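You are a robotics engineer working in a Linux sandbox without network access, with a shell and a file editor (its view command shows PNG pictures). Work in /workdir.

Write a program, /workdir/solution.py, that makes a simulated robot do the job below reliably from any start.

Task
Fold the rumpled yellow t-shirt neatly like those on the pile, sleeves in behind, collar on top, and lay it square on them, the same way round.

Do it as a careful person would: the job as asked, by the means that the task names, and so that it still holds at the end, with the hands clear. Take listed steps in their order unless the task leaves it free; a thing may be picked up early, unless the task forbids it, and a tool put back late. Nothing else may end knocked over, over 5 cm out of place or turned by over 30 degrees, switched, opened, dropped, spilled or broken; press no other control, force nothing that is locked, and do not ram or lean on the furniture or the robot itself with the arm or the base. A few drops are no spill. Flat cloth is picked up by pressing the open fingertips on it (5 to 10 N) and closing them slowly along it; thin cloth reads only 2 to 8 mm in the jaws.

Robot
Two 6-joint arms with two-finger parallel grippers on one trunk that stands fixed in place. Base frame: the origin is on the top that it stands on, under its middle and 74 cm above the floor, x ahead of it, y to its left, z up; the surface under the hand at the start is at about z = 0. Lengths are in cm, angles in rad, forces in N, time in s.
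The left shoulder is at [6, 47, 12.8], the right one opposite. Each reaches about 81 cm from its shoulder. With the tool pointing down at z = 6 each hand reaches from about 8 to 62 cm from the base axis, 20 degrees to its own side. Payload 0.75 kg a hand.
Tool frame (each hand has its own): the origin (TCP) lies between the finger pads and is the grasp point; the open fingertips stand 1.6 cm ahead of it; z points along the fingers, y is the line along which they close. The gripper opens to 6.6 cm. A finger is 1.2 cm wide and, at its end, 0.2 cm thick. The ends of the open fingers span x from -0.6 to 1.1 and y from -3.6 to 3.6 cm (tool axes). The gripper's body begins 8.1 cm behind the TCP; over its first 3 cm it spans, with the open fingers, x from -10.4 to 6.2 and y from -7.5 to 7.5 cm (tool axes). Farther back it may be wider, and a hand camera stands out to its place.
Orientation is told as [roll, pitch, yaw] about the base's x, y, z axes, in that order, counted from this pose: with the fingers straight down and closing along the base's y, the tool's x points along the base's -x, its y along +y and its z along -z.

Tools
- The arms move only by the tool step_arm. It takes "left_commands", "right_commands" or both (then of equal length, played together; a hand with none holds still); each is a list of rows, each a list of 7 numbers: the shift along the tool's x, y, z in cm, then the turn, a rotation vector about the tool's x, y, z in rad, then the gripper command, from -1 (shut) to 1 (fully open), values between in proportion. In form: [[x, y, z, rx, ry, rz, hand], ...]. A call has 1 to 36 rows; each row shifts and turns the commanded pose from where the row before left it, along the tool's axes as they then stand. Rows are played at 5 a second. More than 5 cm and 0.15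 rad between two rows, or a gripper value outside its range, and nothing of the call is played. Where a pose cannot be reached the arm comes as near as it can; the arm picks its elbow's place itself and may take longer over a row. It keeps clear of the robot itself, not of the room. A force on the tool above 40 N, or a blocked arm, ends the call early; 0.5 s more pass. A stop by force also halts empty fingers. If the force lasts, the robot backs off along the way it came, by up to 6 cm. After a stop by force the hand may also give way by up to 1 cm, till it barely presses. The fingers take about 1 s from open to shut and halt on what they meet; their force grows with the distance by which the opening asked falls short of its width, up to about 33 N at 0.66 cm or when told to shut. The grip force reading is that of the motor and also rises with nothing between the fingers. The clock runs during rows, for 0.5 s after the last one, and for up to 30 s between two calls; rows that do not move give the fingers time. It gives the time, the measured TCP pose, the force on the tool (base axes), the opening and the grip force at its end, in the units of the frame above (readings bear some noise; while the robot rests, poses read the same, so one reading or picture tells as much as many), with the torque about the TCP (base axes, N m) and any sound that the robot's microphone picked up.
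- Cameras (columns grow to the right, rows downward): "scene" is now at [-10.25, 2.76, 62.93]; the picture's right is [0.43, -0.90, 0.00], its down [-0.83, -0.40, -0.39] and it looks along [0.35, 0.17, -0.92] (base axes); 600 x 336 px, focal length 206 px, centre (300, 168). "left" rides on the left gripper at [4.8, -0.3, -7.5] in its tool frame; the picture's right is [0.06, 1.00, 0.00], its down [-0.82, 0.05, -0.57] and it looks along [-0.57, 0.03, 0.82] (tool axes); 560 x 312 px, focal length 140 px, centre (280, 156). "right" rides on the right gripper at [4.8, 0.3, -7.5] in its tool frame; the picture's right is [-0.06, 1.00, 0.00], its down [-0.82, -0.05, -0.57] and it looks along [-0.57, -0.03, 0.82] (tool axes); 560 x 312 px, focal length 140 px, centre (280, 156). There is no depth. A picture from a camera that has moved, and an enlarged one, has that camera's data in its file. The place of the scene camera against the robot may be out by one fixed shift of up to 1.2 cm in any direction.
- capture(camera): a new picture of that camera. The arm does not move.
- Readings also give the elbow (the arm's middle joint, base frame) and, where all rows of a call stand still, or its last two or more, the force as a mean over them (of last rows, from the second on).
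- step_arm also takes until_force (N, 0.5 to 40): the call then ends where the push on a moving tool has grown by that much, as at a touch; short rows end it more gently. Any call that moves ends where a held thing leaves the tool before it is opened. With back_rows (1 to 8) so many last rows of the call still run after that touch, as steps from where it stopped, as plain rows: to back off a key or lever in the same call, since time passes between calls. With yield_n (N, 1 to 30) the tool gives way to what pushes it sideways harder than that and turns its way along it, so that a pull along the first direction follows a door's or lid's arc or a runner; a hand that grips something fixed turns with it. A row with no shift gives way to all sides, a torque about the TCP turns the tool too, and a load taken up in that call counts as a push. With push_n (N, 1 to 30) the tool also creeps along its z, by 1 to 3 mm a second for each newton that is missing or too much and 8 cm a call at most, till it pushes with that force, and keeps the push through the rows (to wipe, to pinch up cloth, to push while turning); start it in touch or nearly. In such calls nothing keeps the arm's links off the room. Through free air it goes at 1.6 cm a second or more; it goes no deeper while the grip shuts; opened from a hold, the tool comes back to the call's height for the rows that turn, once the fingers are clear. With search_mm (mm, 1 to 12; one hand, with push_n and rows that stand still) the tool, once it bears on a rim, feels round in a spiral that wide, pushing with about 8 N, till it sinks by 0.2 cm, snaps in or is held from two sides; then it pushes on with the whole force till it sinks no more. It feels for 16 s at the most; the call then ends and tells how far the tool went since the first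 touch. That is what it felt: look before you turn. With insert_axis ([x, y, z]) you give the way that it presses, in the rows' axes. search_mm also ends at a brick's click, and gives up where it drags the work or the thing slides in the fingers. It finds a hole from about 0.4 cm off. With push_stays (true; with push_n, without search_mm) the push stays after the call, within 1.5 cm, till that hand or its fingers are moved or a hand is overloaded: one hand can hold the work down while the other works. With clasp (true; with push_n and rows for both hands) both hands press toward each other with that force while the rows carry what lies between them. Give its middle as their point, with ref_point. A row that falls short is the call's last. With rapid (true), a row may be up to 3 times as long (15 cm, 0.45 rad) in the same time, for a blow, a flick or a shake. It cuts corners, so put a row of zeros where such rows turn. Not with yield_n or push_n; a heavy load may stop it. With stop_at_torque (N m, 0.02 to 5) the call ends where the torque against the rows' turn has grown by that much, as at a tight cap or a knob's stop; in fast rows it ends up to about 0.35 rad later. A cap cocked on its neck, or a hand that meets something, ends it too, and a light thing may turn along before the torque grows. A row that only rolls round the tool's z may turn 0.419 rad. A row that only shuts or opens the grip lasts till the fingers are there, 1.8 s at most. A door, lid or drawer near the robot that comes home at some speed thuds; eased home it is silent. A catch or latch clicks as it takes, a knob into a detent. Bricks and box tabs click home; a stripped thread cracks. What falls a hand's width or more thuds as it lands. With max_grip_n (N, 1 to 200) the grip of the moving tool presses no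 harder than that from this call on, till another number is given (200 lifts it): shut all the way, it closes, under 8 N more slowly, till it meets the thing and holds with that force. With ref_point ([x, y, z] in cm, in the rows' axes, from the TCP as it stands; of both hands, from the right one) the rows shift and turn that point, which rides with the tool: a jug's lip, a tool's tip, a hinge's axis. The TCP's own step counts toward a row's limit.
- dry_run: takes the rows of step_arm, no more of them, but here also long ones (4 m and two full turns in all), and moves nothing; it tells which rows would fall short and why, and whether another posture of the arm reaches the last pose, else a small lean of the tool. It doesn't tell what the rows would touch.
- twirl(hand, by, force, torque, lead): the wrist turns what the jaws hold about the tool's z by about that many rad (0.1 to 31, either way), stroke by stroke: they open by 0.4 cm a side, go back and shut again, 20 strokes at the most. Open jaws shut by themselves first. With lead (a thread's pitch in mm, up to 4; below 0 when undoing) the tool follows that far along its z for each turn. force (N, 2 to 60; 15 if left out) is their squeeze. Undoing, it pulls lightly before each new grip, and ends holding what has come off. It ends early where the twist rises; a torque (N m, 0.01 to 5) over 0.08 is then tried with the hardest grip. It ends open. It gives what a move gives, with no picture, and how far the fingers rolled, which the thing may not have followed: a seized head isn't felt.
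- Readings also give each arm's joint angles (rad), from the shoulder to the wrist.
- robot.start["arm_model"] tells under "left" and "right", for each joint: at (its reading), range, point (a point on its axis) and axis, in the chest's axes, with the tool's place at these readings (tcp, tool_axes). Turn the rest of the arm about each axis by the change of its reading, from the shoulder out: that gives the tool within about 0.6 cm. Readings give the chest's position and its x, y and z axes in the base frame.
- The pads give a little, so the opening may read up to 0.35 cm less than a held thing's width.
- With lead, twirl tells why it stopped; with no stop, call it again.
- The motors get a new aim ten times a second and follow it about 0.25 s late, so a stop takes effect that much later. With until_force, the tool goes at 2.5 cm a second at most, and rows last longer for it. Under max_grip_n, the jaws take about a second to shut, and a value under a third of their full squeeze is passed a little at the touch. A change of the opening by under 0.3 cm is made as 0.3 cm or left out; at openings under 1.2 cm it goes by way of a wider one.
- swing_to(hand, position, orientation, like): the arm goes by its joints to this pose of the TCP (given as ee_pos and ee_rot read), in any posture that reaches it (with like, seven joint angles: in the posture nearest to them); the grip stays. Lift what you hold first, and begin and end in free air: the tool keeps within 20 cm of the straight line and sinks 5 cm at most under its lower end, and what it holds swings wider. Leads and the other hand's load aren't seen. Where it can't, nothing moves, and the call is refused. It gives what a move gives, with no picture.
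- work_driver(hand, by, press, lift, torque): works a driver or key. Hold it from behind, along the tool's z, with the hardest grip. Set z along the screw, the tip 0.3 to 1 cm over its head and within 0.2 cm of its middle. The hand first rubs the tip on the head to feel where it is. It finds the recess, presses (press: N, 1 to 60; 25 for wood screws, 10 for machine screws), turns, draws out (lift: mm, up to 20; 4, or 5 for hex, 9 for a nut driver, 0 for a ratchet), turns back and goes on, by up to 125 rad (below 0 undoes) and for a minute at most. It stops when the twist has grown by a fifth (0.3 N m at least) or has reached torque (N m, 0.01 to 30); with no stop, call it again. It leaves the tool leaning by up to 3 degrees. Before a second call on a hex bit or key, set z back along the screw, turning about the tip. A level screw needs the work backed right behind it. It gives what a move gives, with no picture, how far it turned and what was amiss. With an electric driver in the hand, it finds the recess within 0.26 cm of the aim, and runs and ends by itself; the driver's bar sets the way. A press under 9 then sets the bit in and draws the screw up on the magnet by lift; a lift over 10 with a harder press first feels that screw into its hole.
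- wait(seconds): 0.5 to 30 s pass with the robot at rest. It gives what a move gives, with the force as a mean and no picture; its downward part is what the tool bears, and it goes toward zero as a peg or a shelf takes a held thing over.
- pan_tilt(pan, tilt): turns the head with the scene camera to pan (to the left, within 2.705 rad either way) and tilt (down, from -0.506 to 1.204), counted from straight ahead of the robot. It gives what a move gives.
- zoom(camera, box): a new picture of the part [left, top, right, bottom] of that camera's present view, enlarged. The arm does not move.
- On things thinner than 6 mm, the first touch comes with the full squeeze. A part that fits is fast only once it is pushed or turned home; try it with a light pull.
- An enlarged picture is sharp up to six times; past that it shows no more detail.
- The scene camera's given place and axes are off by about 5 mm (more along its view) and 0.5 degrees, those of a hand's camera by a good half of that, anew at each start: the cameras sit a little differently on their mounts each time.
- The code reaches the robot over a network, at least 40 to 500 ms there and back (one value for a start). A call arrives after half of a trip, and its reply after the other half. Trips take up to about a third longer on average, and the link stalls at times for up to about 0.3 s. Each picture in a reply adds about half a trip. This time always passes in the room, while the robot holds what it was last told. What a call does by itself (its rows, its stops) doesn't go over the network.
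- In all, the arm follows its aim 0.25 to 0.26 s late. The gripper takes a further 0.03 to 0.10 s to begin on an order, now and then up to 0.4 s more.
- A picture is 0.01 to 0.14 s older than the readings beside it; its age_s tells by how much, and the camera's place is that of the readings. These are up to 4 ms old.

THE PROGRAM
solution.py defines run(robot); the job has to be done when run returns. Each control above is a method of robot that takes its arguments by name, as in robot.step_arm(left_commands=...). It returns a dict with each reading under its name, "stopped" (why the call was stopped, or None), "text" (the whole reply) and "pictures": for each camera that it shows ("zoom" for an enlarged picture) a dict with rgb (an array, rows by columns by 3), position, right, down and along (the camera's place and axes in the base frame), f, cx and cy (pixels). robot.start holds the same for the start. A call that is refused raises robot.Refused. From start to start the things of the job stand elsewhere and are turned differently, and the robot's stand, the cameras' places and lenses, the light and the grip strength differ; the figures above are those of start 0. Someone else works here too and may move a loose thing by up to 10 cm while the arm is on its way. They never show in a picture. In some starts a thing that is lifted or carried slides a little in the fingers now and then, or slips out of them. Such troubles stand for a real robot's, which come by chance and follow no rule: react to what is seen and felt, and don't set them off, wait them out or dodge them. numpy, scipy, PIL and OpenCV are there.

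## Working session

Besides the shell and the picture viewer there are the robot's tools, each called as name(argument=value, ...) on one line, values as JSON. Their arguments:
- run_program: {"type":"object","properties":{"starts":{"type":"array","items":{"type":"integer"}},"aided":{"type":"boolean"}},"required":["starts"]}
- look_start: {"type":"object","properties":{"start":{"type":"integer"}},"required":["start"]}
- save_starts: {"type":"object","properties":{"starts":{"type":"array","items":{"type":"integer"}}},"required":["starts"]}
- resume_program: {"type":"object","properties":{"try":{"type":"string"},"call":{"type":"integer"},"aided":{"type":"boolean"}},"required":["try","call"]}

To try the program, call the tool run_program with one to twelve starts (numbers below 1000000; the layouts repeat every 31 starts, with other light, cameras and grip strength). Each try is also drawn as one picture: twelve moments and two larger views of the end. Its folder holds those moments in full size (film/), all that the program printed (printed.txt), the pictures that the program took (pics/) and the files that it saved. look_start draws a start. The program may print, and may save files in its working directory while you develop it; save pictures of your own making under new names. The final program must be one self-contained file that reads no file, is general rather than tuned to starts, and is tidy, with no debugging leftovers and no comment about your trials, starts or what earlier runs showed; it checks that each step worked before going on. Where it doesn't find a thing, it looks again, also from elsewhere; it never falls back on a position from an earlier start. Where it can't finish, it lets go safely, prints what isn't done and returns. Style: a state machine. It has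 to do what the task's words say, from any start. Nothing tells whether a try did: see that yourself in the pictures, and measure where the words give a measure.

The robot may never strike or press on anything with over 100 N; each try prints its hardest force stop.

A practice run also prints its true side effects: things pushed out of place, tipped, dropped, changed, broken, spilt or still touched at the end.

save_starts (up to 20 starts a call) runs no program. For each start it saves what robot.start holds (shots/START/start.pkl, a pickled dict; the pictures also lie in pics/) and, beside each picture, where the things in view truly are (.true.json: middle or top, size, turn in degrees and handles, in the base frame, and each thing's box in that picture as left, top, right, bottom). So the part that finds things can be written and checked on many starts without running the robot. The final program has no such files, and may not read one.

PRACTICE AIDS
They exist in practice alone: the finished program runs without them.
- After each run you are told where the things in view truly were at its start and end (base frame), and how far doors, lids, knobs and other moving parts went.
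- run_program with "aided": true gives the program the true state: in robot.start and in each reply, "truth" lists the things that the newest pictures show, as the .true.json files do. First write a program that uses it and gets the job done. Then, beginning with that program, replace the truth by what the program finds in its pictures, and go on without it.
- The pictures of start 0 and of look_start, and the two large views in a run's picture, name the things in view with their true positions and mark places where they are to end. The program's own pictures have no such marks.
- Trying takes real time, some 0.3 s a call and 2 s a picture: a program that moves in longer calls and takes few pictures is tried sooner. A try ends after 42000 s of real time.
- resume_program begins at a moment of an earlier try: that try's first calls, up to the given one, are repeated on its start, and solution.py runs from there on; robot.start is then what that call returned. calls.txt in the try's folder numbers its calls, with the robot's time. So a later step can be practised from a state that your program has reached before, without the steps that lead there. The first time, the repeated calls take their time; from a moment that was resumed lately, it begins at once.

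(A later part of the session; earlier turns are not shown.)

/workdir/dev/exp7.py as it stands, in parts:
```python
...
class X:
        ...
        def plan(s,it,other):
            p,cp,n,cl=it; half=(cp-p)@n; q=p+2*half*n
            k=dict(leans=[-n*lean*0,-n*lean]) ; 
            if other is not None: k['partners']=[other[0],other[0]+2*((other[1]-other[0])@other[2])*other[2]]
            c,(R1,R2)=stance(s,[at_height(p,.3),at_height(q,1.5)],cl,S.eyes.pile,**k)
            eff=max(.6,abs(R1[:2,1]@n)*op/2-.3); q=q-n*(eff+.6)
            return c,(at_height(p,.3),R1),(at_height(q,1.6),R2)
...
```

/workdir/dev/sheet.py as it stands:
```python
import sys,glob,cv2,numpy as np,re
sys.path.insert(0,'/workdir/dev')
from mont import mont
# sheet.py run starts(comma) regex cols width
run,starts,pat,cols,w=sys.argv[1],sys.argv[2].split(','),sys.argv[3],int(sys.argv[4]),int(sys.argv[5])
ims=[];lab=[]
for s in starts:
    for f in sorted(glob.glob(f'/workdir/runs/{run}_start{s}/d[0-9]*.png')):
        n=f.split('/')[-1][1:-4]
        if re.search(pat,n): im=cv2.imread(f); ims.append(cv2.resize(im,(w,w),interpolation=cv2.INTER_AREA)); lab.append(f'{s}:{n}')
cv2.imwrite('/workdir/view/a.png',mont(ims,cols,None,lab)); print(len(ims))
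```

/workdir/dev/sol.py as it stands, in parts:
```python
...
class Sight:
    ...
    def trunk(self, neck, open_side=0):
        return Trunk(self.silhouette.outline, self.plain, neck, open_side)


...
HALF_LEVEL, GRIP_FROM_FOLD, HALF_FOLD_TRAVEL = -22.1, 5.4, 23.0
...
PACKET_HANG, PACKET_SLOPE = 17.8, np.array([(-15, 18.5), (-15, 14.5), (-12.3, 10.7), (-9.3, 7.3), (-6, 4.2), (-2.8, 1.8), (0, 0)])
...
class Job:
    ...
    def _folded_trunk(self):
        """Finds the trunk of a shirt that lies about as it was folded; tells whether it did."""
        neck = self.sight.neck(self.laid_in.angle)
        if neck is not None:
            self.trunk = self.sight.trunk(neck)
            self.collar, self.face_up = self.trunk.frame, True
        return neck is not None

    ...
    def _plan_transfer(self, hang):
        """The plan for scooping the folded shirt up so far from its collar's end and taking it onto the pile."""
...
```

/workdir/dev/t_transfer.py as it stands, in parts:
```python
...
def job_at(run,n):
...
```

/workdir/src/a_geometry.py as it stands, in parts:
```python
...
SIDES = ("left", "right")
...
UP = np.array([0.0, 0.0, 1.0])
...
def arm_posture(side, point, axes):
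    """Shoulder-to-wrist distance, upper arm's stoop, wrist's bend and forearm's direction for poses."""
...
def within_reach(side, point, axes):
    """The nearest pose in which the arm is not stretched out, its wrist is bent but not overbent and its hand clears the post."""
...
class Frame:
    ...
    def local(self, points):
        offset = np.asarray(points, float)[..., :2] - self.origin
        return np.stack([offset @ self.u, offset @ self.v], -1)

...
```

```bash
cd /workdir && cat src/e_room.py | sed -n 1,215p; grep -n 'find_pile\|look area\|pile \[' runs/036_start382/log.txt | cut -c1-250
```

```text
# ---------------------------------------------------------------- the camera, the pile and the table

TABLE_GRID = Grid((-30, -70), (75, 70), 2)
CLOTH_HEIGHT = 0.5


def fingertip_pixel(view, backdrop, tip, axes):
    """Where the end of the shut fingers shows against the backdrop, or None."""
    expected = view.pixel(tip)
    along = unit(expected - view.pixel(tip - 4 * axes[:, 2]))
    per_cm = view.f / np.linalg.norm(tip - view.position)
    pixels = np.stack(np.indices(view.rgb.shape[:2])[::-1], -1) + 0.5
    before = backdrop.sample(backdrop.rgb, view.position + 50 * view.ray(pixels))
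    ratio = ((cv2.GaussianBlur(view.rgb, (0, 0), 1.5) + 8.0) / (before + 8.0)).min(-1)
    ratio = np.clip(200 * ratio, 0, 200).astype(np.uint8)
    near = np.linalg.norm(pixels - expected, axis=-1) < 5 * per_cm
    if near.sum() < 100:
        return None
    limit = cv2.threshold(ratio[near], 0, 1, cv2.THRESH_OTSU)[0]
    fingers = patches(opened(near & (ratio <= limit), 5), per_cm ** 2)
    if not fingers:
        return None
    found = pixels[fingers[0]]
    reach = found @ along
    end = found[reach > reach.max() - 0.35 * per_cm].mean(0)
    end += along * (reach.max() - end @ along)
    return end if np.linalg.norm(end - expected) < 4 * per_cm else None


def camera_correction(sightings):
    """The shift and turn of the scene camera that best explain (picture, point, pixel) sightings."""
    def residuals(correction):
        misses = []
        for picture, point, pixel in sightings:
            view = View(picture, correction)
            misses.append((view.pixel(point) - pixel) * np.linalg.norm(point - view.position) / view.f / 0.35)
        return np.concatenate(misses)

    spread = np.array([1.0, 1.0, 1.0, 0.012, 0.012, 0.012])
    best = least_squares(lambda x: np.concatenate([residuals(x * spread), x]), np.zeros(6),
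                         loss="soft_l1", f_scale=1.5).x * spread
    return best, float(np.median(np.linalg.norm(residuals(best).reshape(-1, 2), axis=1)) * 0.35)


class Pile:
    """The stack of folded shirts; its frame lies in the middle of the top one."""

    WIDTH, LENGTH = 18.9, 22.9
    HALF_SIZE = np.array([WIDTH, LENGTH]) / 2 - 0.25
    PRINT = np.array([0.0, -4.8])
    HEIGHT = 6.2

    def __init__(self, frame):
        self.frame = frame

    def corners(self, margin=0.0, height=HEIGHT):
        ring = self.frame.world(np.array([(1, 1), (-1, 1), (-1, -1), (1, -1)]) * (self.HALF_SIZE + margin))
        return np.vstack([at_height(ring, height), at_height(ring, 0.0)])

    def distance(self, points):
        return box_distance(self.frame.local(points), self.HALF_SIZE + 0.5)

    def shift_from(self, other):
        return float(np.linalg.norm(self.corners() - other.corners(), axis=1).max())


def top_of_pile(view):
    """The yellow patches at the pile's height that bear a print: (cloth, print) pairs of regions."""
    grid = Grid(TABLE_GRID.low, (75, 70), 5)
    cloth = view.sample(255 * yellow(view.rgb).astype(np.uint8), at_height(grid.points(), Pile.HEIGHT)) > 127
    colours = view.sample(view.rgb, at_height(grid.points(), Pile.HEIGHT))
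    found = []
    for patch in patches(cloth, 200 * grid.per_cm ** 2):
        marks = opened(patch & ~cloth & (colours.max(-1) > 0.4 * np.median(colours[patch & cloth][:, 0])), 7)
        marks = patches(widened(marks, 9), 35 * grid.per_cm ** 2)
        if marks:
            found.append((Region(grid, patch), Region(grid, marks[0])))
    return sorted(found, key=lambda pair: -pair[1].area)


def fit_pile(view, cloth, mark):
    """Fits the top shirt's edges that face away from the camera, with the print off its middle."""
    along = np.linspace(-0.7, 0.7, 12)[:, None]
    outwards = np.repeat([(1, 0), (-1, 0), (0, -1), (0, 1)], len(along), axis=0)
    rim = (outwards + np.tile(along, (4, 1)) * outwards[:, ::-1]) * (Pile.HALF_SIZE - (0.3, 0.4))

    def residuals(values):
        frame = Frame(values[:2], values[2] / 10)
        gaps = cloth.distance(frame.world(rim))
        hides_side = ((rim - frame.local(view.position)) * outwards).sum(-1) > 2
        gaps = np.where(hides_side, gaps, np.maximum(gaps, 0) + 0.1 * np.minimum(gaps, 0))
        return np.concatenate([gaps, np.tile(frame.local(mark.centre) - Pile.PRINT, 12)])

    starts = [np.array([*Frame(mark.centre, angle).world(-Pile.PRINT), 10 * angle])
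              for angle in np.radians(np.arange(0, 360, 6))]
    start = min(starts, key=lambda values: np.minimum(np.abs(residuals(values)), 3).sum())
    best = least_squares(residuals, start, loss="cauchy", f_scale=0.6, diff_step=1e-3)
    return Pile(Frame(best.x[:2], wrapped(best.x[2] / 10))), float(np.abs(best.fun).mean())


class Table:
    """How far a point is from the table's edge and from the things that stand on it."""

    def __init__(self, view):
        floor = at_height(TABLE_GRID.points(), 0.0)
        cloth = widened(view.sample(255 * yellow(view.rgb).astype(np.uint8), floor) > 0, 9)
        tone = np.log(cv2.medianBlur(view.sample(view.rgb, floor), 5) + 6.0)
        change = tone - np.median(tone[widened(cloth, 21) & ~cloth], axis=0)
        light = change.mean(-1)
        hue = np.linalg.norm(change - light[..., None], axis=-1)
        bare = patches(opened((np.abs(light + 0.2) < 0.8) & (hue < 0.12 - 0.1 * np.minimum(light, 0)), 5))[0]
        top = TABLE_GRID.filled(cv2.convexHull(TABLE_GRID.points()[bare].astype(np.float32))[:, 0])
        things = opened(top & ~bare & ~cloth, 9)
        things |= np.linalg.norm(floor, axis=-1) < POST_FOOT_RADIUS
        for shoulder in SHOULDER.values():
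            things |= np.linalg.norm(floor[..., :2] - shoulder[:2], axis=-1) < ARM_FOOT_RADIUS
        self.top, self.things = Region(TABLE_GRID, top), Region(TABLE_GRID, things)


class Sight:
    """The shirt as one close-up shows it: its silhouette, where that is its own edge, its print and its ridges."""

    WHOLE_PRINT, STEEP_SHADE, NECKLINE_LIKENESS = 38.0, 0.15, 0.027

    def __init__(self, view, silhouette, plain, height):
        self.view, self.silhouette, self.plain = view, silhouette, plain
        per_cm = silhouette.grid.per_cm
        points = silhouette.grid.points()
        colours = view.sample(view.rgb, at_height(points, height))
        lit = colours.max(-1) > 0.4 * np.median(colours[silhouette.mask][:, 0])
        inside = ~widened(~patches(widened(silhouette.mask, 25))[0], 33)
        marks = opened(inside & ~yellow(colours) & lit, 7)
        groups = patches(widened(marks, 15))
        self.marks = marks & groups[0] if groups else marks
        red, green, blue = np.moveaxis(colours.astype(float), -1, 0)
        self.print, self.red_print = points[self.marks], points[self.marks & (red > 1.7 * green) & (blue < green + 0.06 * red)]
        self.print_middle = None
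        if len(self.print) > self.WHOLE_PRINT * per_cm ** 2:
            self.print_middle = np.array(cv2.minEnclosingCircle(self.print.astype(np.float32))[0])
        bare = ~widened(~yellow(colours), 9) & (silhouette.field < -1.0)
        light = np.log(colours[..., :2].sum(-1) + 10.0)
        shade = cv2.GaussianBlur(light * bare, (0, 0), 2.6) / (cv2.GaussianBlur(1.0 * bare, (0, 0), 2.6) + 1e-6)
        slopes = np.stack(np.gradient(shade), -1) * per_cm
        steep = bare & (np.linalg.norm(slopes, axis=-1) > self.STEEP_SHADE)
        self.ridges, self.slopes = points[steep], slopes[steep]
        self.unevenness = np.where(bare, np.clip(np.linalg.norm(slopes, axis=-1) - 0.08, 0, 0.3), 0.3)
        lines = cv2.GaussianBlur(light, (0, 0), 2.2) - cv2.GaussianBlur(light, (0, 0), 0.75)
        self.seams = cv2.dilate(np.clip(lines, 0, 0.04) * bare, np.ones((2, 2)))

    def area_of(self, points, frame, middle, half_size):
        """The area that those of some points of the silhouette's grid cover which lie in a rectangle of a frame."""
        inside = box_distance(frame.local(points) - middle, half_size) < 0
        return float(inside.sum()) / self.silhouette.grid.per_cm ** 2

    def ridges_across(self, frame):
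        """The points of the ridges that run across a shirt; those along it come out as it hangs."""
        return self.ridges[np.abs(self.slopes @ frame.v) > self.STEEP_SHADE]

    def wrinkles(self, trunk):
        """The area of the ridges across a trunk, short of its seams and rounded edges."""
        left, right = (min(trunk.reach(way, -trunk.length / 2) - 2, 12) for way in (-1, 1))
        return self.area_of(self.ridges_across(trunk.frame), trunk.frame,
                            ((right - left) / 2, -2 - trunk.length / 2), ((right + left) / 2, trunk.length / 2 - 5))

    def fit_print(self, angle):
        """The frame of a whole print that points about this way, and how far folds have warped its pattern."""
        marks = Region(self.silhouette.grid, self.marks)
        fit = least_squares(lambda values: marks.distance(Frame(values[:2], values[2] / 4).world(values[3] / 4 * PRINT_RIMS)),
                            [*self.print_middle, 4 * angle, 4.0])
        return Frame(fit.x[:2], fit.x[2] / 4), math.sqrt(np.mean(fit.fun ** 2))

    def collars(self, reach=10.0):
        """The likely collars whose outline is in plain view."""
        hidden = self.silhouette.outline[~self.plain]
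        return [(error, frame) for error, frame in likely_collars(self.silhouette, reach)
                if (np.linalg.norm(hidden - frame.origin, axis=1) < 6).sum() < 12]

    def collar_above_print(self, reach):
        """The frame of the collar that fits with the place of the print, or None."""
        if self.print_middle is None:
            return None
        for error, collar in likely_collars(self.silhouette, reach):
            if error < 0.36 and np.linalg.norm((collar.local(self.print_middle) + (0, PRINT_DEPTH)) / (4, 2.5)) < 1:
                return collar
        return None

    def front_collar(self):
        """The frame of a collar whose deep neckline shows, with smooth cloth and any print in place below it, or None."""
        silhouette, grid = self.silhouette, self.silhouette.grid
        normals = silhouette.normals(16)[::2]
        angles = np.add.outer(np.arctan2(normals[:, 1], normals[:, 0]), np.linspace(-0.4, 0.4, 9)).ravel()
        ups = direction(angles)
        necks = np.repeat(silhouette.outline[::2], 9, 0) + 0.3 * ups
        likeness = np.max([grid.pick(self.seams, laid(NECKLINE * scale, necks, ups)).mean(1)
                           for scale in lattice((0.93, 1, 1.07), np.linspace(0.72, 1.12, 9))], 0)
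        likeness -= 0.015 * np.sqrt((silhouette.distance(laid(top_edge(4), necks, ups)) ** 2).mean(1))
        likeness -= 0.08 * grid.pick(self.unevenness, laid(NECKLINE[4:-4] - (0, 1.3), necks, ups)).mean(1)
        if len(self.print):
            stray = np.linalg.norm(self.print[::1 + len(self.print) // 40] - laid((0, -14), necks, ups), axis=-1)
            doubt = 0.008 * np.maximum(stray - 5.8, 0).mean(1)
            if len(self.red_print):
                petals = self.red_print[::1 + len(self.red_print) // 40] - laid((0, -10), necks, ups)
                aside = np.abs(petals[..., 0] * ups[:, 1:] - petals[..., 1] * ups[:, :1])
                doubt += 0.008 * np.maximum(aside - 1.8, 0).mean(1) + 0.003 * np.maximum(np.linalg.norm(petals, axis=-1).min(1) - 1, 0)
            likeness += 0.012 - np.minimum(doubt, 0.03)
        best = likeness.argmax()
        return Frame(necks[best], angles[best]) if likeness[best] > self.NECKLINE_LIKENESS else None

    def neckline_above(self, mark):
        """How well a neckline shows in its place above the frame of the print, and where its lowest point lies."""
        necks, found = mark.world(lattice(np.linspace(-5, 5, 41), np.linspace(10.5, 16.5, 25))), []
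        for twist, scale in itertools.product(np.linspace(-0.3, 0.3, 7), lattice((0.9, 1, 1.07), np.linspace(0.72, 1.12, 5))):
            lines = laid(NECKLINE * scale, necks, direction([mark.angle + twist]))
5:   pile [19.9 16.8] -153 strips {'1l': (139.5, [15.0, -18.0], 172), '1r': (46.1, [18.0, -17.0], -128), '-1l': (107.7, [15.0, -17.0], 172), '-1r': (42.8, [21.0, -19.0], -112)}
6:[12] 11s/29 look area 354 print 0 collar 0.29 none hems [43.1]
19:[37] 57s/1330 look area 921 print 1 collar 0.35 none hems [4.2, 4.6]
34:[55] 84s/1554 look area 230 print 11 collar 0.37 none hems []
54:[95] 156s/2663 look area 624 print 0 collar 0.41 none hems [19.6, 32.0]
73:[135] 226s/3857 look area 839 print 0 collar 0.38 down hems [11.2, 21.8]
82:   find_pile err 0.11 shift 3.2
85:[151] 259s/4338 look area 1087 print 50 collar 0.38 up hems [10.2, 12.0]
106:   find_pile err 0.16 shift 1.5
107:   find_pile err 0.08 shift 1.1
108:   find_pile err 0.08 shift 1.1
113:   find_pile err 0.11 shift 0.6
114:   find_pile err 0.16 shift 1.6
115:   find_pile err 0.07 shift 1.1
116:   find_pile err 0.09 shift 1.0
121:   find_pile err 0.10 shift 0.6
122:   find_pile err 0.16 shift 1.5
123:   find_pile err 0.07 shift 1.1
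124:   find_pile err 0.08 shift 1.0
```

```bash
cd /workdir && cat dev/past.py; for s in 388 389 392 384 385; do grep -n 'LAY_ON_PILE' runs/036_start$s/log.txt | head -3; cut -d' ' -f1 runs/036_start$s/states.txt | tr '\n' ' '; echo; done; cat src/b_motion.py | sed -n 1,60p; grep -n "def arm_posture" -A32 src/a_geometry.py; grep -n "WRIST_REACH\|^HAND\|STOOP" src/a_geometry.py
```

```text
import sys,glob,json,re,cv2,numpy as np; sys.path.insert(0,'/workdir/dev')
from sol import *
def pic(f):
    d=json.load(open(f[:-4]+'.json')); d['rgb']=cv2.imread(f)[...,::-1].copy(); return d
class Replay:
    def __init__(S,scene,zoom): S.s,S.z=scene,zoom
    def capture(S,camera): return dict(pictures=dict(scene=pic(S.s)))
    def zoom(S,camera,box): return dict(pictures=dict(zoom=pic(S.z)))
def looks(run):
    """yields (call, state dict or None, eyes, sight) for each scene+zoom pair"""
    st={int(l.split(' ',1)[0]):eval(l.split(' ',1)[1]) for l in open(run+'/states.txt')}
    fs=sorted(glob.glob(run+'/pics/*.png')); e=Eyes(None); e.correction=np.array(next(iter(st.values()))['correction']); keys=sorted(st); out=[]
    pairs=[(a,b) for a,b in zip(fs,fs[1:]) if a.endswith('scene.png') and b.endswith('zoom.png') and int(a.split('/')[-1][:3])>=11]
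    for a,b in pairs:
        e.robot=Replay(a,b); e.capture()
        if e.pile is None: e.find_pile(); e.table=Table(e.overview)
        yield int(a.split('/')[-1][:3]),e,e.find_shirt()
72:   packet State.LAY_ON_PILE stay 0.5 {'left': (1.8, array([-3.,  0.])), 'right': (2.1, array([5., 4.]))}
76:[102] 172s/2870 LAY_ON_PILE
170:   packet State.LAY_ON_PILE stay 1.3 {'left': (1.8, array([-3.,  0.])), 'right': (2.4, array([6. , 4.8]))}
12 36 51 69 88 102 137 162 178 193 208 226 240 
56:   packet State.LAY_ON_PILE stay 0.4 {'left': (1.8, array([-3. ,  1.2])), 'right': (1.8, array([3. , 0.6]))}
60:[84] 146s/2124 LAY_ON_PILE
163:   packet State.LAY_ON_PILE stay 0.1 {'left': (1.8, array([-3.,  0.])), 'right': (1.8, array([3. , 0.6]))}
12 36 52 70 84 119 147 163 182 201 220 234 271 
73:   packet State.LAY_ON_PILE stay 1.1 {'left': (1.8, array([-3.,  0.])), 'right': (10.5, array([3. , 2.4]))}
77:[99] 177s/2581 LAY_ON_PILE
172:   packet State.LAY_ON_PILE stay 1.3 {'left': (1.8, array([-3.,  0.])), 'right': (6.6, array([3. , 2.4]))}
12 36 52 67 85 99 134 159 175 190 209 223 239 257 
72:   packet State.LAY_ON_PILE stay 0.0 {'left': (1.8, array([-3. ,  0.6])), 'right': (1.8, array([3. , 1.2]))}
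76:[104] 203s/3020 LAY_ON_PILE
12 36 51 70 89 104 141 
56:   packet State.LAY_ON_PILE stay 0.0 {'left': (1.8, array([-3.,  0.])), 'right': (1.8, array([3., 0.]))}
60:[84] 149s/2382 LAY_ON_PILE
12 36 52 70 84 124 


# ---------------------------------------------------------------- motion

class Arms:
    """Moves both hands through poses, each the fingertips' place and the tool's axes in the base frame.

    Rows are queued, and flush() plays them in short calls.
    """

    ROW_SHIFT, ROW_TURN = 4.5, 0.14
    ROWS_PER_CALL, ROWS_WITH_CLOTH = 16, 9
    LARGEST_LAG, LARGEST_MISTURN, FRICTION, EMPTY = 5.5, 0.6, 3.0, 0.04

    def __init__(self, robot):
        self.robot = robot
        self.reading = robot.start
        self.rows = []
        self.aim = {side: self.pose(side) for side in SIDES}
        self.told = dict(self.aim)
        self.opening = {side: self.width(side) for side in SIDES}

    def pose(self, side):
        axes = Rotation.from_euler("xyz", self.reading[side + "_ee_rot"]).as_matrix() @ TOOL_DOWN
        return np.array(self.reading[side + "_ee_pos"], float) + axes @ FINGERTIP, axes

    def place(self, side):
        return self.pose(side)[0]

    def lag(self, side):
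        """How far the soft joints have left a hand from its aim."""
        return self.place(side) - self.aim[side][0]

    def width(self, side):
        return float(self.reading[side + "_grip_width"])

    def push(self, side):
        """How hard a hand that has just come down presses on what is under it."""
        return self.reading[side + "_ft_force"][2] - self.FRICTION

    def holds_cloth(self, side):
        return self.opening[side] == 0 and self.EMPTY < self.width(side) < 2.5

    def resync(self):
        """Starts afresh from where the hands are measured to be."""
        self.rows = []
        self.reading = self.robot.wait(seconds=0.5)
        self.aim = {side: self.pose(side) for side in SIDES}
        self.told = dict(self.aim)
        self.opening = {side: 0.0 if self.width(side) < 1.2 else self.width(side) for side in SIDES}

    def step(self, poses, openings=None):
        """Queues one row: the hands' aims, their openings and which of them move."""
        poses, openings = {side: within_reach(side, *pose) for side, pose in poses.items()}, openings or {}
        self.aim, self.opening = {**self.aim, **poses}, {**self.opening, **openings}
        self.rows.append((self.aim, self.opening, {*poses, *openings}))

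    def pause(self, sides, rows):
        for _ in range(rows):
            self.step({side: self.aim[side] for side in sides})
113:def arm_posture(side, point, axes):
114-    """Shoulder-to-wrist distance, upper arm's stoop, wrist's bend and forearm's direction for poses."""
115-    wrist = point - HAND * axes[..., 2] - SHOULDER[side]
116-    span = np.linalg.norm(wrist, axis=-1)
117-    inner = np.arccos(np.clip((span ** 2 + FOREARM ** 2 - UPPER_ARM ** 2) / (2 * span * FOREARM), -1, 1))
118-    slope = np.arctan2(np.hypot(wrist[..., 0], wrist[..., 1]), wrist[..., 2])
119-    forearm = at_height(unit(wrist[..., :2]) * np.sin(slope + inner)[..., None], np.cos(slope + inner))
120-    return span, slope - inner, np.arccos(np.clip((forearm * axes[..., 2]).sum(-1), -1, 1)), forearm
121-
122-
123-def droop_of(forearm, axes):
124-    """The sine of the angle by which tools point below their forearms; about zero the wrist has to spin round."""
125-    return (np.cross(unit(np.cross(UP, forearm)), forearm) * axes[..., 2]).sum(-1)
126-
127-
128-def post_offset(points):
129-    """The vectors from the axis of the post that carries the head to some points."""
130-    along = POST_TOP - POST_FOOT
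131-    return points - POST_FOOT - np.clip((points - POST_FOOT) @ along / (along @ along), 0, 1)[..., None] * along
132-
133-
134-def post_distance(points):
135-    """The distance of points from the head and its post."""
136-    return np.minimum(np.linalg.norm(post_offset(points), axis=-1) - POST_RADIUS, np.linalg.norm(points - HEAD, axis=-1) - HEAD_RADIUS)
137-
138-
139-def within_reach(side, point, axes):
140-    """The nearest pose in which the arm is not stretched out, its wrist is bent but not overbent and its hand clears the post."""
141-    for _ in range(200):
142-        span, stoop, bend, forearm = arm_posture(side, point, axes)
143-        slack = min(WRIST_REACH - span, 25 * (STOOP - stoop), 25 * (WRIST_BEND - bend))
144-        away, hull = unit(point - SHOULDER[side]), GRIPPER_HULL @ axes.T
145-        gaps = post_distance(point + hull)
24:WRIST_REACH, WRIST_BEND, LEAST_DROOP, STOOP = 59.0, 2.08, 0.2, 1.2
143:        slack = min(WRIST_REACH - span, 25 * (STOOP - stoop), 25 * (WRIST_BEND - bend))
```

```bash
cd /workdir && cat > dev/t_far.py <<'EOF'
import sys; sys.path.insert(0,'/workdir/dev')
from t_transfer import *
np.set_printoptions(precision=1,suppress=True,linewidth=200)
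def show(plan,pile):
    for s in SIDES:
        o=[]
        for p,A in [plan.legs[-2][s][-1]]+plan.legs[-1][s]:
            sp,st,b,f=arm_posture(s,p+UP,A); q,B=within_reach(s,p,A); l=pile.frame.local(p)
            o.append('(%.0f,%.0f,%.0f sp%.1f st%.2f d%.1f)'%(l[0],l[1],p[2],sp,st,np.linalg.norm(q-p)))
        print('    ',s[0],' '.join(o))
if __name__=='__main__':
  for a in sys.argv[1:]:
    s,n=a.split(':'); j=job_at(glob.glob('/workdir/runs/03[4-9]_start'+s)[0],int(n)); j._folded_trunk()
    print(s,'pile',j.eyes.pile.frame.origin,math.degrees(j.eyes.pile.frame.angle))
    def cheapest(options,kind,*a):
        for o in options:
            p=kind(j.eyes.pile,*o[1]); print(s,'landing',o[0],'cost %.0f'%p.cost); show(p,j.eyes.pile)
        return [p]
    j._cheapest=cheapest; j._plan_transfer(min(j.trunk.top + j.trunk.length - GRIP_FROM_FOLD, PACKET_HANG + 1.5))
EOF
(python dev/t_far.py 388:102 389:84 > /tmp/a.txt 2>&1 & python dev/t_far.py 392:99 385:84 384:104 > /tmp/b.txt 2>&1; wait); grep -v '^     r' /tmp/a.txt /tmp/b.txt -h; sed -n 60,154p src/b_motion.py; sed -n 139,160p src/a_geometry.py
```

```text
388 pile [ 28.6 -31.9] -19.212611968084556
388 landing 0 cost 221
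     l (-5,8,27 sp63.3 st1.37 d4.1) (-5,8,23 sp62.9 st1.39 d3.8) (-5,6,19 sp60.5 st1.40 d1.9) (-5,3,15 sp59.2 st1.22 d0.4) (-5,-1,12 sp58.0 st1.15 d0.0) (-5,-4,10 sp57.4 st1.11 d0.0) (-5,-7,8 sp57.4 st1.10 d0.0)
388 landing 5 cost 152
     l (-5,7,27 sp62.3 st1.36 d3.1) (-5,7,23 sp61.9 st1.38 d2.8) (-5,5,19 sp59.9 st1.28 d1.0) (-5,2,15 sp58.7 st1.18 d0.0) (-5,-1,12 sp57.8 st1.14 d0.0) (-5,-4,10 sp57.2 st1.10 d0.0) (-5,-7,8 sp57.4 st1.10 d0.0)
388 landing 10 cost 106
     l (-5,5,27 sp61.5 st1.34 d2.3) (-5,5,23 sp60.9 st1.40 d1.8) (-5,3,19 sp59.6 st1.22 d0.5) (-5,1,15 sp58.9 st1.17 d0.0) (-5,-2,12 sp58.6 st1.16 d0.0) (-5,-4,10 sp58.2 st1.13 d0.0) (-5,-7,8 sp58.6 st1.14 d0.0)
388 landing 16 cost 77
     l (-6,5,27 sp60.9 st1.34 d1.7) (-6,5,23 sp60.4 st1.31 d1.2) (-6,3,19 sp59.3 st1.19 d0.1) (-6,1,15 sp59.0 st1.18 d0.0) (-6,-2,12 sp58.0 st1.12 d0.0) (-6,-4,10 sp57.6 st1.09 d0.0) (-6,-7,8 sp56.5 st1.07 d0.0)
388 landing 26 cost 42
     l (-6,4,27 sp60.1 st1.19 d0.9) (-6,4,23 sp59.2 st1.18 d0.1) (-6,2,19 sp58.5 st1.14 d0.0) (-6,-0,15 sp58.2 st1.13 d0.0) (-6,-2,12 sp57.4 st1.09 d0.0) (-6,-5,10 sp57.3 st1.07 d0.0) (-6,-7,8 sp56.3 st1.06 d0.0)
389 pile [ 28.4 -29.3] -29.05060849017603
389 landing 0 cost 185
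     l (-5,9,26 sp62.7 st1.39 d3.6) (-5,9,22 sp62.3 st1.40 d3.2) (-5,6,18 sp59.8 st1.28 d1.1) (-5,3,15 sp58.7 st1.19 d0.1) (-5,-0,12 sp58.6 st1.14 d0.0) (-5,-3,9 sp57.2 st1.06 d0.0) (-5,-6,8 sp56.9 st1.03 d0.0)
389 landing 5 cost 128
     l (-5,7,26 sp61.9 st1.34 d2.7) (-5,7,22 sp61.1 st1.40 d2.0) (-5,5,18 sp59.5 st1.21 d0.4) (-5,2,15 sp59.0 st1.16 d0.0) (-5,-1,12 sp58.1 st1.11 d0.0) (-5,-4,9 sp57.0 st1.04 d0.0) (-5,-6,8 sp56.9 st1.03 d0.0)
389 landing 10 cost 73
     l (-5,6,26 sp60.3 st1.28 d1.2) (-5,6,22 sp59.9 st1.24 d0.8) (-5,4,18 sp59.0 st1.17 d0.0) (-5,1,15 sp59.0 st1.17 d0.0) (-5,-1,12 sp57.7 st1.08 d0.0) (-5,-4,9 sp56.8 st1.03 d0.0) (-5,-6,8 sp56.9 st1.03 d0.0)
389 landing 16 cost 61
     l (-6,6,26 sp60.2 st1.22 d1.1) (-6,6,22 sp59.7 st1.20 d0.6) (-6,4,18 sp59.3 st1.17 d0.1) (-6,1,15 sp58.6 st1.13 d0.0) (-6,-1,12 sp57.2 st1.06 d0.0) (-6,-4,9 sp56.9 st1.04 d0.0) (-6,-6,8 sp54.9 st0.98 d0.0)
389 landing 26 cost 45
     l (-6,4,26 sp59.8 st1.14 d0.6) (-6,4,22 sp58.9 st1.13 d0.0) (-6,2,18 sp58.5 st1.12 d0.0) (-6,0,15 sp58.4 st1.13 d0.0) (-6,-2,12 sp57.5 st1.08 d0.0) (-6,-4,9 sp55.9 st0.99 d0.0) (-6,-6,8 sp56.2 st1.00 d0.0)
392 pile [ 26.  -24.7] -24.67515746689622
392 landing 0 cost 39
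     l (-5,9,27 sp59.6 st1.11 d0.4) (-5,9,23 sp58.6 st1.10 d0.0) (-5,6,19 sp59.0 st1.13 d0.0) (-5,3,15 sp58.9 st1.16 d0.0) (-5,-0,12 sp55.9 st1.01 d0.0) (-5,-4,10 sp55.2 st0.94 d0.0) (-5,-6,8 sp54.7 st0.91 d0.0)
392 landing 5 cost 33
     l (-5,7,27 sp58.4 st1.02 d0.0) (-5,7,23 sp58.6 st1.06 d0.0) (-5,5,19 sp58.4 st1.06 d0.0) (-5,2,15 sp58.4 st1.09 d0.0) (-5,-1,12 sp57.4 st1.03 d0.0) (-5,-4,10 sp55.0 st0.93 d0.0) (-5,-6,8 sp54.7 st0.91 d0.0)
392 landing 10 cost 27
     l (-5,6,27 sp58.6 st0.98 d0.0) (-5,6,23 sp58.3 st1.05 d0.0) (-5,3,19 sp58.5 st1.08 d0.0) (-5,1,15 sp57.7 st1.04 d0.0) (-5,-2,12 sp57.0 st1.01 d0.0) (-5,-4,10 sp54.8 st0.92 d0.0) (-5,-6,8 sp54.7 st0.91 d0.0)
392 landing 16 cost 26
     l (-5,6,27 sp59.0 st1.02 d0.0) (-5,6,23 sp59.1 st1.11 d0.0) (-5,3,19 sp58.1 st1.05 d0.0) (-5,1,15 sp57.2 st1.01 d0.0) (-5,-2,12 sp56.5 st0.98 d0.0) (-5,-4,10 sp54.3 st0.90 d0.0) (-5,-6,8 sp54.1 st0.88 d0.0)
392 landing 26 cost 22
     l (-6,4,27 sp58.3 st0.98 d0.0) (-6,4,23 sp58.4 st1.07 d0.0) (-6,2,19 sp57.8 st1.04 d0.0) (-6,0,15 sp58.6 st1.11 d0.0) (-6,-2,12 sp58.1 st1.08 d0.0) (-6,-4,10 sp55.3 st0.93 d0.0) (-6,-6,8 sp55.5 st0.93 d0.0)
385 pile [ 28.3 -32.8] 33.67849973399267
385 landing 0 cost 35
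     l (-5,9,26 sp58.2 st0.96 d0.0) (-5,9,22 sp57.3 st0.95 d0.0) (-5,6,18 sp58.5 st1.06 d0.0) (-5,3,15 sp58.4 st1.11 d0.0) (-5,0,12 sp58.8 st1.19 d0.0) (-5,-3,9 sp58.8 st1.26 d1.2) (-5,-6,8 sp59.5 st1.36 d2.9)
385 landing 5 cost 35
     l (-5,8,26 sp58.5 st0.97 d0.0) (-5,8,22 sp57.6 st0.97 d0.0) (-5,5,18 sp58.7 st1.08 d0.0) (-5,2,15 sp58.6 st1.13 d0.0) (-5,-1,12 sp58.3 st1.17 d0.0) (-5,-3,9 sp58.9 st1.26 d1.3) (-5,-6,8 sp59.5 st1.36 d2.9)
385 landing 10 cost 35
     l (-5,6,26 sp58.7 st0.99 d0.0) (-5,6,22 sp57.9 st0.99 d0.0) (-5,4,18 sp57.6 st1.04 d0.0) (-5,1,15 sp58.8 st1.15 d0.0) (-5,-1,12 sp58.5 st1.19 d0.0) (-5,-4,9 sp59.0 st1.27 d1.4) (-5,-6,8 sp59.5 st1.36 d2.9)
385 landing 16 cost 24
     l (-6,6,26 sp58.0 st0.94 d0.0) (-6,6,22 sp57.2 st0.95 d0.0) (-6,4,18 sp58.2 st1.04 d0.0) (-6,1,15 sp58.1 st1.09 d0.0) (-6,-1,12 sp58.3 st1.16 d0.0) (-6,-4,9 sp58.5 st1.23 d0.7) (-6,-6,8 sp59.0 st1.30 d2.0)
385 landing 26 cost 22
     l (-6,5,26 sp58.1 st0.95 d0.0) (-6,5,22 sp57.4 st0.96 d0.0) (-6,3,18 sp58.3 st1.05 d0.0) (-6,1,15 sp58.1 st1.10 d0.0) (-6,-2,12 sp58.3 st1.16 d0.0) (-6,-4,9 sp58.4 st1.22 d0.6) (-6,-6,8 sp58.8 st1.29 d1.8)
384 pile [ 29.6 -25.7] -12.788366832192356
384 landing 0 cost 34
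     l (-5,8,27 sp59.1 st1.06 d0.0) (-5,8,23 sp59.0 st1.08 d0.0) (-5,6,19 sp58.6 st1.08 d0.0) (-5,3,15 sp57.7 st1.04 d0.0) (-5,-1,12 sp57.0 st1.01 d0.0) (-5,-4,10 sp55.2 st0.94 d0.0) (-5,-7,8 sp55.5 st0.94 d0.0)
384 landing 5 cost 29
     l (-5,7,27 sp59.1 st1.02 d0.0) (-5,7,23 sp58.7 st1.08 d0.0) (-5,4,19 sp57.8 st1.03 d0.0) (-5,2,15 sp57.1 st1.00 d0.0) (-5,-1,12 sp56.6 st0.99 d0.0) (-5,-4,10 sp55.1 st0.93 d0.0) (-5,-7,8 sp55.5 st0.94 d0.0)
384 landing 10 cost 24
     l (-5,5,27 sp59.4 st1.06 d0.0) (-5,5,23 sp59.0 st1.09 d0.0) (-5,3,19 sp58.6 st1.10 d0.0) (-5,1,15 sp58.2 st1.08 d0.0) (-5,-2,12 sp58.1 st1.08 d0.0) (-5,-4,10 sp57.2 st1.03 d0.0) (-5,-7,8 sp55.5 st0.98 d0.0)
384 landing 16 cost 22
     l (-6,5,27 sp58.8 st1.01 d0.0) (-6,5,23 sp58.5 st1.05 d0.0) (-6,3,19 sp59.1 st1.13 d0.0) (-6,1,15 sp58.9 st1.14 d0.0) (-6,-2,12 sp58.6 st1.12 d0.0) (-6,-4,10 sp56.6 st0.99 d0.0) (-6,-7,8 sp57.3 st1.02 d0.0)
384 landing 26 cost 19
     l (-6,4,27 sp59.3 st1.05 d0.0) (-6,4,23 sp58.1 st1.05 d0.0) (-6,2,19 sp58.1 st1.06 d0.0) (-6,-0,15 sp58.1 st1.08 d0.0) (-6,-2,12 sp58.0 st1.08 d0.0) (-6,-5,10 sp56.3 st0.98 d0.0) (-6,-7,8 sp57.1 st1.01 d0.0)
            self.step({side: self.aim[side] for side in sides})

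    def work_fingers(self, openings, rows, shifts=None):
        """Queues an even change of the openings; a slight roll keeps the rows from waiting for the fingers."""
        starts = {side: (*self.aim[side], self.opening[side]) for side in openings}
        for row in range(1, rows + 1):
            roll, share = turn((0, 0, 0.004 * (row % 2))), row / rows
            self.step({side: (point + share * shifts[side] if shifts else point, axes @ roll)
                       for side, (point, axes, _) in starts.items()},
                      {side: (1 - share) * opening + share * openings[side] for side, (_, _, opening) in starts.items()})

    def flush(self):
        while self.rows:
            most = self.ROWS_WITH_CLOTH if any(self.EMPTY < self.width(side) < 2.5 for side in SIDES) else self.ROWS_PER_CALL
            size = math.ceil(len(self.rows) / math.ceil(len(self.rows) / most))
            self.rows = self.rows[self._play(self.rows[:size]):]

    def _play(self, rows):
        """Plays rows in one call and tells how many it got through.

        The call ends early at a row that a hand cannot quite reach, or in which cloth gives way between the fingers.
        """
        sides = [side for side in SIDES if any(side in moving for _, _, moving in rows)]
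        commands = {side: self._commands(side, rows) for side in sides}
        self.reading = self.robot.step_arm(**{side + "_commands": commands[side][0] for side in sides})
        stop = str(self.reading["stopped"] or "")
        short = dict(re.findall(r"(left|right) hand out of reach\D*(\d+)", self.reading["text"]))
        slip = re.search(r"row (\d+) \((left|right) hand\): the held thing left", stop)
        if slip and (self.width(slip[2]) > self.EMPTY or self.place(slip[2])[2] < 5):
            short = dict.fromkeys(sides, slip[1])
        elif stop:
            raise Setback("a move was stopped: " + stop)
        played = min([len(rows), *(max(int(row), 1) for row in short.values())])
        for side in sides:
            self.told[side] = self.pose(side) if side in short else commands[side][1][played - 1]
            point, axes = rows[played - 1][0][side]
            if (np.linalg.norm(self.place(side) - point) > self.LARGEST_LAG
                    or np.linalg.norm(turn_between(self.told[side][1], axes)) > self.LARGEST_MISTURN):
                raise Setback("a hand fell short of its pose")
        return played

    def _commands(self, side, rows):
        """A hand's commands for some rows, each cut to what the robot accepts, and the poses that they lead to."""
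        (point, axes), commands, poses = self.told[side], [], []
        for aim, opening, _ in rows:
            twist = shortened(turn_between(axes, aim[side][1]), 0.148)
            swept = (turn(twist) - np.eye(3)) @ FINGERTIP
            shift = shortened(axes.T @ (aim[side][0] - point) - swept, 4.9)
            point, axes = point + axes @ (shift + swept), axes @ turn(twist)
            commands.append([*shift.tolist(), *twist.tolist(), float(min(2 * opening[side] / FULL_OPENING - 1, 1))])
            poses.append((point, axes))
        return commands, poses

    def queue(self, ways, speed=ROW_SHIFT, openings=None):
        """Queues the hands' lists of (point, axes or None) to be gone through together, at speed cm a row."""
        here = {side: self.aim[side] for side in ways}
        fine = []
        for index in range(max(map(len, ways.values()))):
            goal = {}
            for side, way in ways.items():
                point, axes = way[min(index, len(way) - 1)]
                goal[side] = np.asarray(point, float), here[side][1] if axes is None else axes
            count = 1 + int(8 * self._rows_needed(here, goal, speed))
            fine += [{side: within_reach(side, *pose) for side, pose in poses.items()}
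                     for poses in self._between(here, goal, count)]
            here = goal
        for poses, following in zip(fine, fine[1:] + [None]):
            if following is None or self._rows_needed(self.aim, following, speed) > 1:
                count = 1 + int(self._rows_needed(self.aim, poses, self.ROW_SHIFT))
                for row in self._between(self.aim, poses, count):
                    self.step(row, openings)

    def move(self, ways, speed=ROW_SHIFT, openings=None):
        self.queue(ways, speed, openings)
        self.flush()

    @staticmethod
    def _between(starts, ends, count):
        lines = {side: (*starts[side], point - starts[side][0], turn_between(starts[side][1], axes))
                 for side, (point, axes) in ends.items()}
        return [{side: (point + share * shift, axes @ turn(share * twist))
                 for side, (point, axes, shift, twist) in lines.items()} for share in np.arange(1, count + 1) / count]

    def _rows_needed(self, starts, ends, speed):
        return max(max(np.linalg.norm(point - starts[side][0]) / speed,
                       np.linalg.norm(turn_between(starts[side][1], axes)) / self.ROW_TURN)
                   for side, (point, axes) in ends.items())

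    def swing(self, side, point, axes):
        """Goes to a pose by the joints, which frees a stuck arm and makes its aim exact again."""
        angles = Rotation.from_matrix(axes @ TOOL_DOWN).as_euler("xyz")
        self.reading = self.robot.swing_to(hand=side, position=(point - axes @ FINGERTIP).tolist(),
                                           orientation=angles.tolist(), like=[0.0, -0.3, 0.0, 1.7, 0.0, 1.7, 0.0])
        self.told[side] = (point, axes) if np.linalg.norm(self.place(side) - point) < 3 else self.pose(side)
        self.aim = {**self.aim, side: self.told[side]}
def within_reach(side, point, axes):
    """The nearest pose in which the arm is not stretched out, its wrist is bent but not overbent and its hand clears the post."""
    for _ in range(200):
        span, stoop, bend, forearm = arm_posture(side, point, axes)
        slack = min(WRIST_REACH - span, 25 * (STOOP - stoop), 25 * (WRIST_BEND - bend))
        away, hull = unit(point - SHOULDER[side]), GRIPPER_HULL @ axes.T
        gaps = post_distance(point + hull)
        if slack < 0 and axes[:, 2] @ away > 0.9:
            point = point - 0.1 * away
        elif slack < 0:
            axes = turn(0.01 * unit(np.cross(axes[:, 2], away))) @ axes
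        elif slack > 0.4 and gaps.min() < POST_GAP:
            axes = turn(0.01 * unit(np.cross(hull[gaps.argmin()], post_offset(point + hull[gaps.argmin()])))) @ axes
        elif slack > 0.4 and droop_of(forearm, axes) < LEAST_DROOP:
            axes = turn(0.01 * unit(np.cross(UP, forearm))) @ axes
        else:
            break
    return point, axes


def excess(values):
    """The squares of what lies above zero."""
```

```bash
cd /workdir && python dev/sheet.py 036 384,385,388,389,392 'held|_end|pile' 8 230; grep -n "def land" -A32 src/g_hands.py; grep -n "def carry" -A26 src/g_hands.py
```

```text
46
169:    def land(self, leg, speed):
170-        """Lays cloth down exactly without bearing on what is under it; a tool that lies flat stays higher."""
171-        leg = {side: [(point + 3 * max(np.linalg.norm(lean_of(axes)) - 0.8, 0) * UP, axes) for point, axes in poses]
172-               for side, poses in leg.items()}
173-        self.lay(leg, speed, len(leg["left"]), 0.3)
174-        errors = {side: np.clip(self.arms.place(side) - poses[-1][0], -1.5, (1.5, 1.5, 0)) for side, poses in leg.items()}
175-        if max(map(np.linalg.norm, errors.values())) > 0.5:
176-            self.arms.queue({side: [(self.arms.aim[side][0] - error, None)] for side, error in errors.items()}, 1.0)
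177-
178-    def let_go(self, sides, opening=3.5, sweep=(0.0, 0.0)):
179-        """Opens and lifts the fingers, which first sweep the pinched ridge flat if asked."""
180-        self.arms.work_fingers(dict.fromkeys(sides, opening), 2)
181-        self.arms.pause(sides, 2)
182-        self._lift_off(sides, sweep)
183-
184-    def _lift_off(self, sides, sweep=(0.0, 0.0)):
185-        arms = self.arms
186-        swept = {side: arms.aim[side][0] + at_height(sweep, 0.0) for side in sides}
187-        arms.queue({side: [(point, None), (point + 3 * UP - 2 * arms.aim[side][1][:, 2], None)]
188-                    for side, point in swept.items()}, 2.0)
189-        arms.flush()
190-
191-    def withdraw(self, side):
192-        """Opens a hand wherever it has got to and takes it to its rest by the joints."""
193-        arms = self.arms
194-        arms.work_fingers({side: 3.5}, 2)
195-        arms.pause([side], 2)
196-        with contextlib.suppress(Setback):
197-            arms.move({side: [(at_height(arms.aim[side][0], max(arms.aim[side][0][2], self.TRAVEL_HEIGHT)), None)]})
198-        arms.resync()
199-        arms.swing(side, *self.REST[side])
200-
201-    def set_down(self, heights):
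151:    def carry(self, leg, speed, rest=0):
152-        """Takes the held cloth along a leg of a plan, lets it come to rest and makes sure that it is still held."""
153-        self.arms.queue(leg, speed)
154-        self.arms.pause(leg, rest)
155-        self.arms.flush()
156-        if not all(self.arms.holds_cloth(side) for side in leg):
157-            raise Setback("the cloth slipped out of the fingers")
158-
159-    def lay(self, leg, speed, exact=1, most_sinking=2.5):
160-        """Carries along a leg, making up for the joints' lag on so many of its last points."""
161-        count = len(leg["left"])
162-        if count > exact:
163-            self.carry({side: poses[:-exact] for side, poses in leg.items()}, speed)
164-        for first in range(count - exact, count, 2):
165-            lags = {side: np.clip(self.arms.lag(side), -2.5, (2.5, 2.5, most_sinking)) for side in leg}
166-            self.carry({side: [(point - lags[side], axes) for point, axes in poses[first:first + 2]]
167-                        for side, poses in leg.items()}, speed if first + 2 < count else min(speed, 2.0))
168-
169-    def land(self, leg, speed):
170-        """Lays cloth down exactly without bearing on what is under it; a tool that lies flat stays higher."""
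171-        leg = {side: [(point + 3 * max(np.linalg.norm(lean_of(axes)) - 0.8, 0) * UP, axes) for point, axes in poses]
172-               for side, poses in leg.items()}
173-        self.lay(leg, speed, len(leg["left"]), 0.3)
174-        errors = {side: np.clip(self.arms.place(side) - poses[-1][0], -1.5, (1.5, 1.5, 0)) for side, poses in leg.items()}
175-        if max(map(np.linalg.norm, errors.values())) > 0.5:
176-            self.arms.queue({side: [(self.arms.aim[side][0] - error, None)] for side, error in errors.items()}, 1.0)
177-
```

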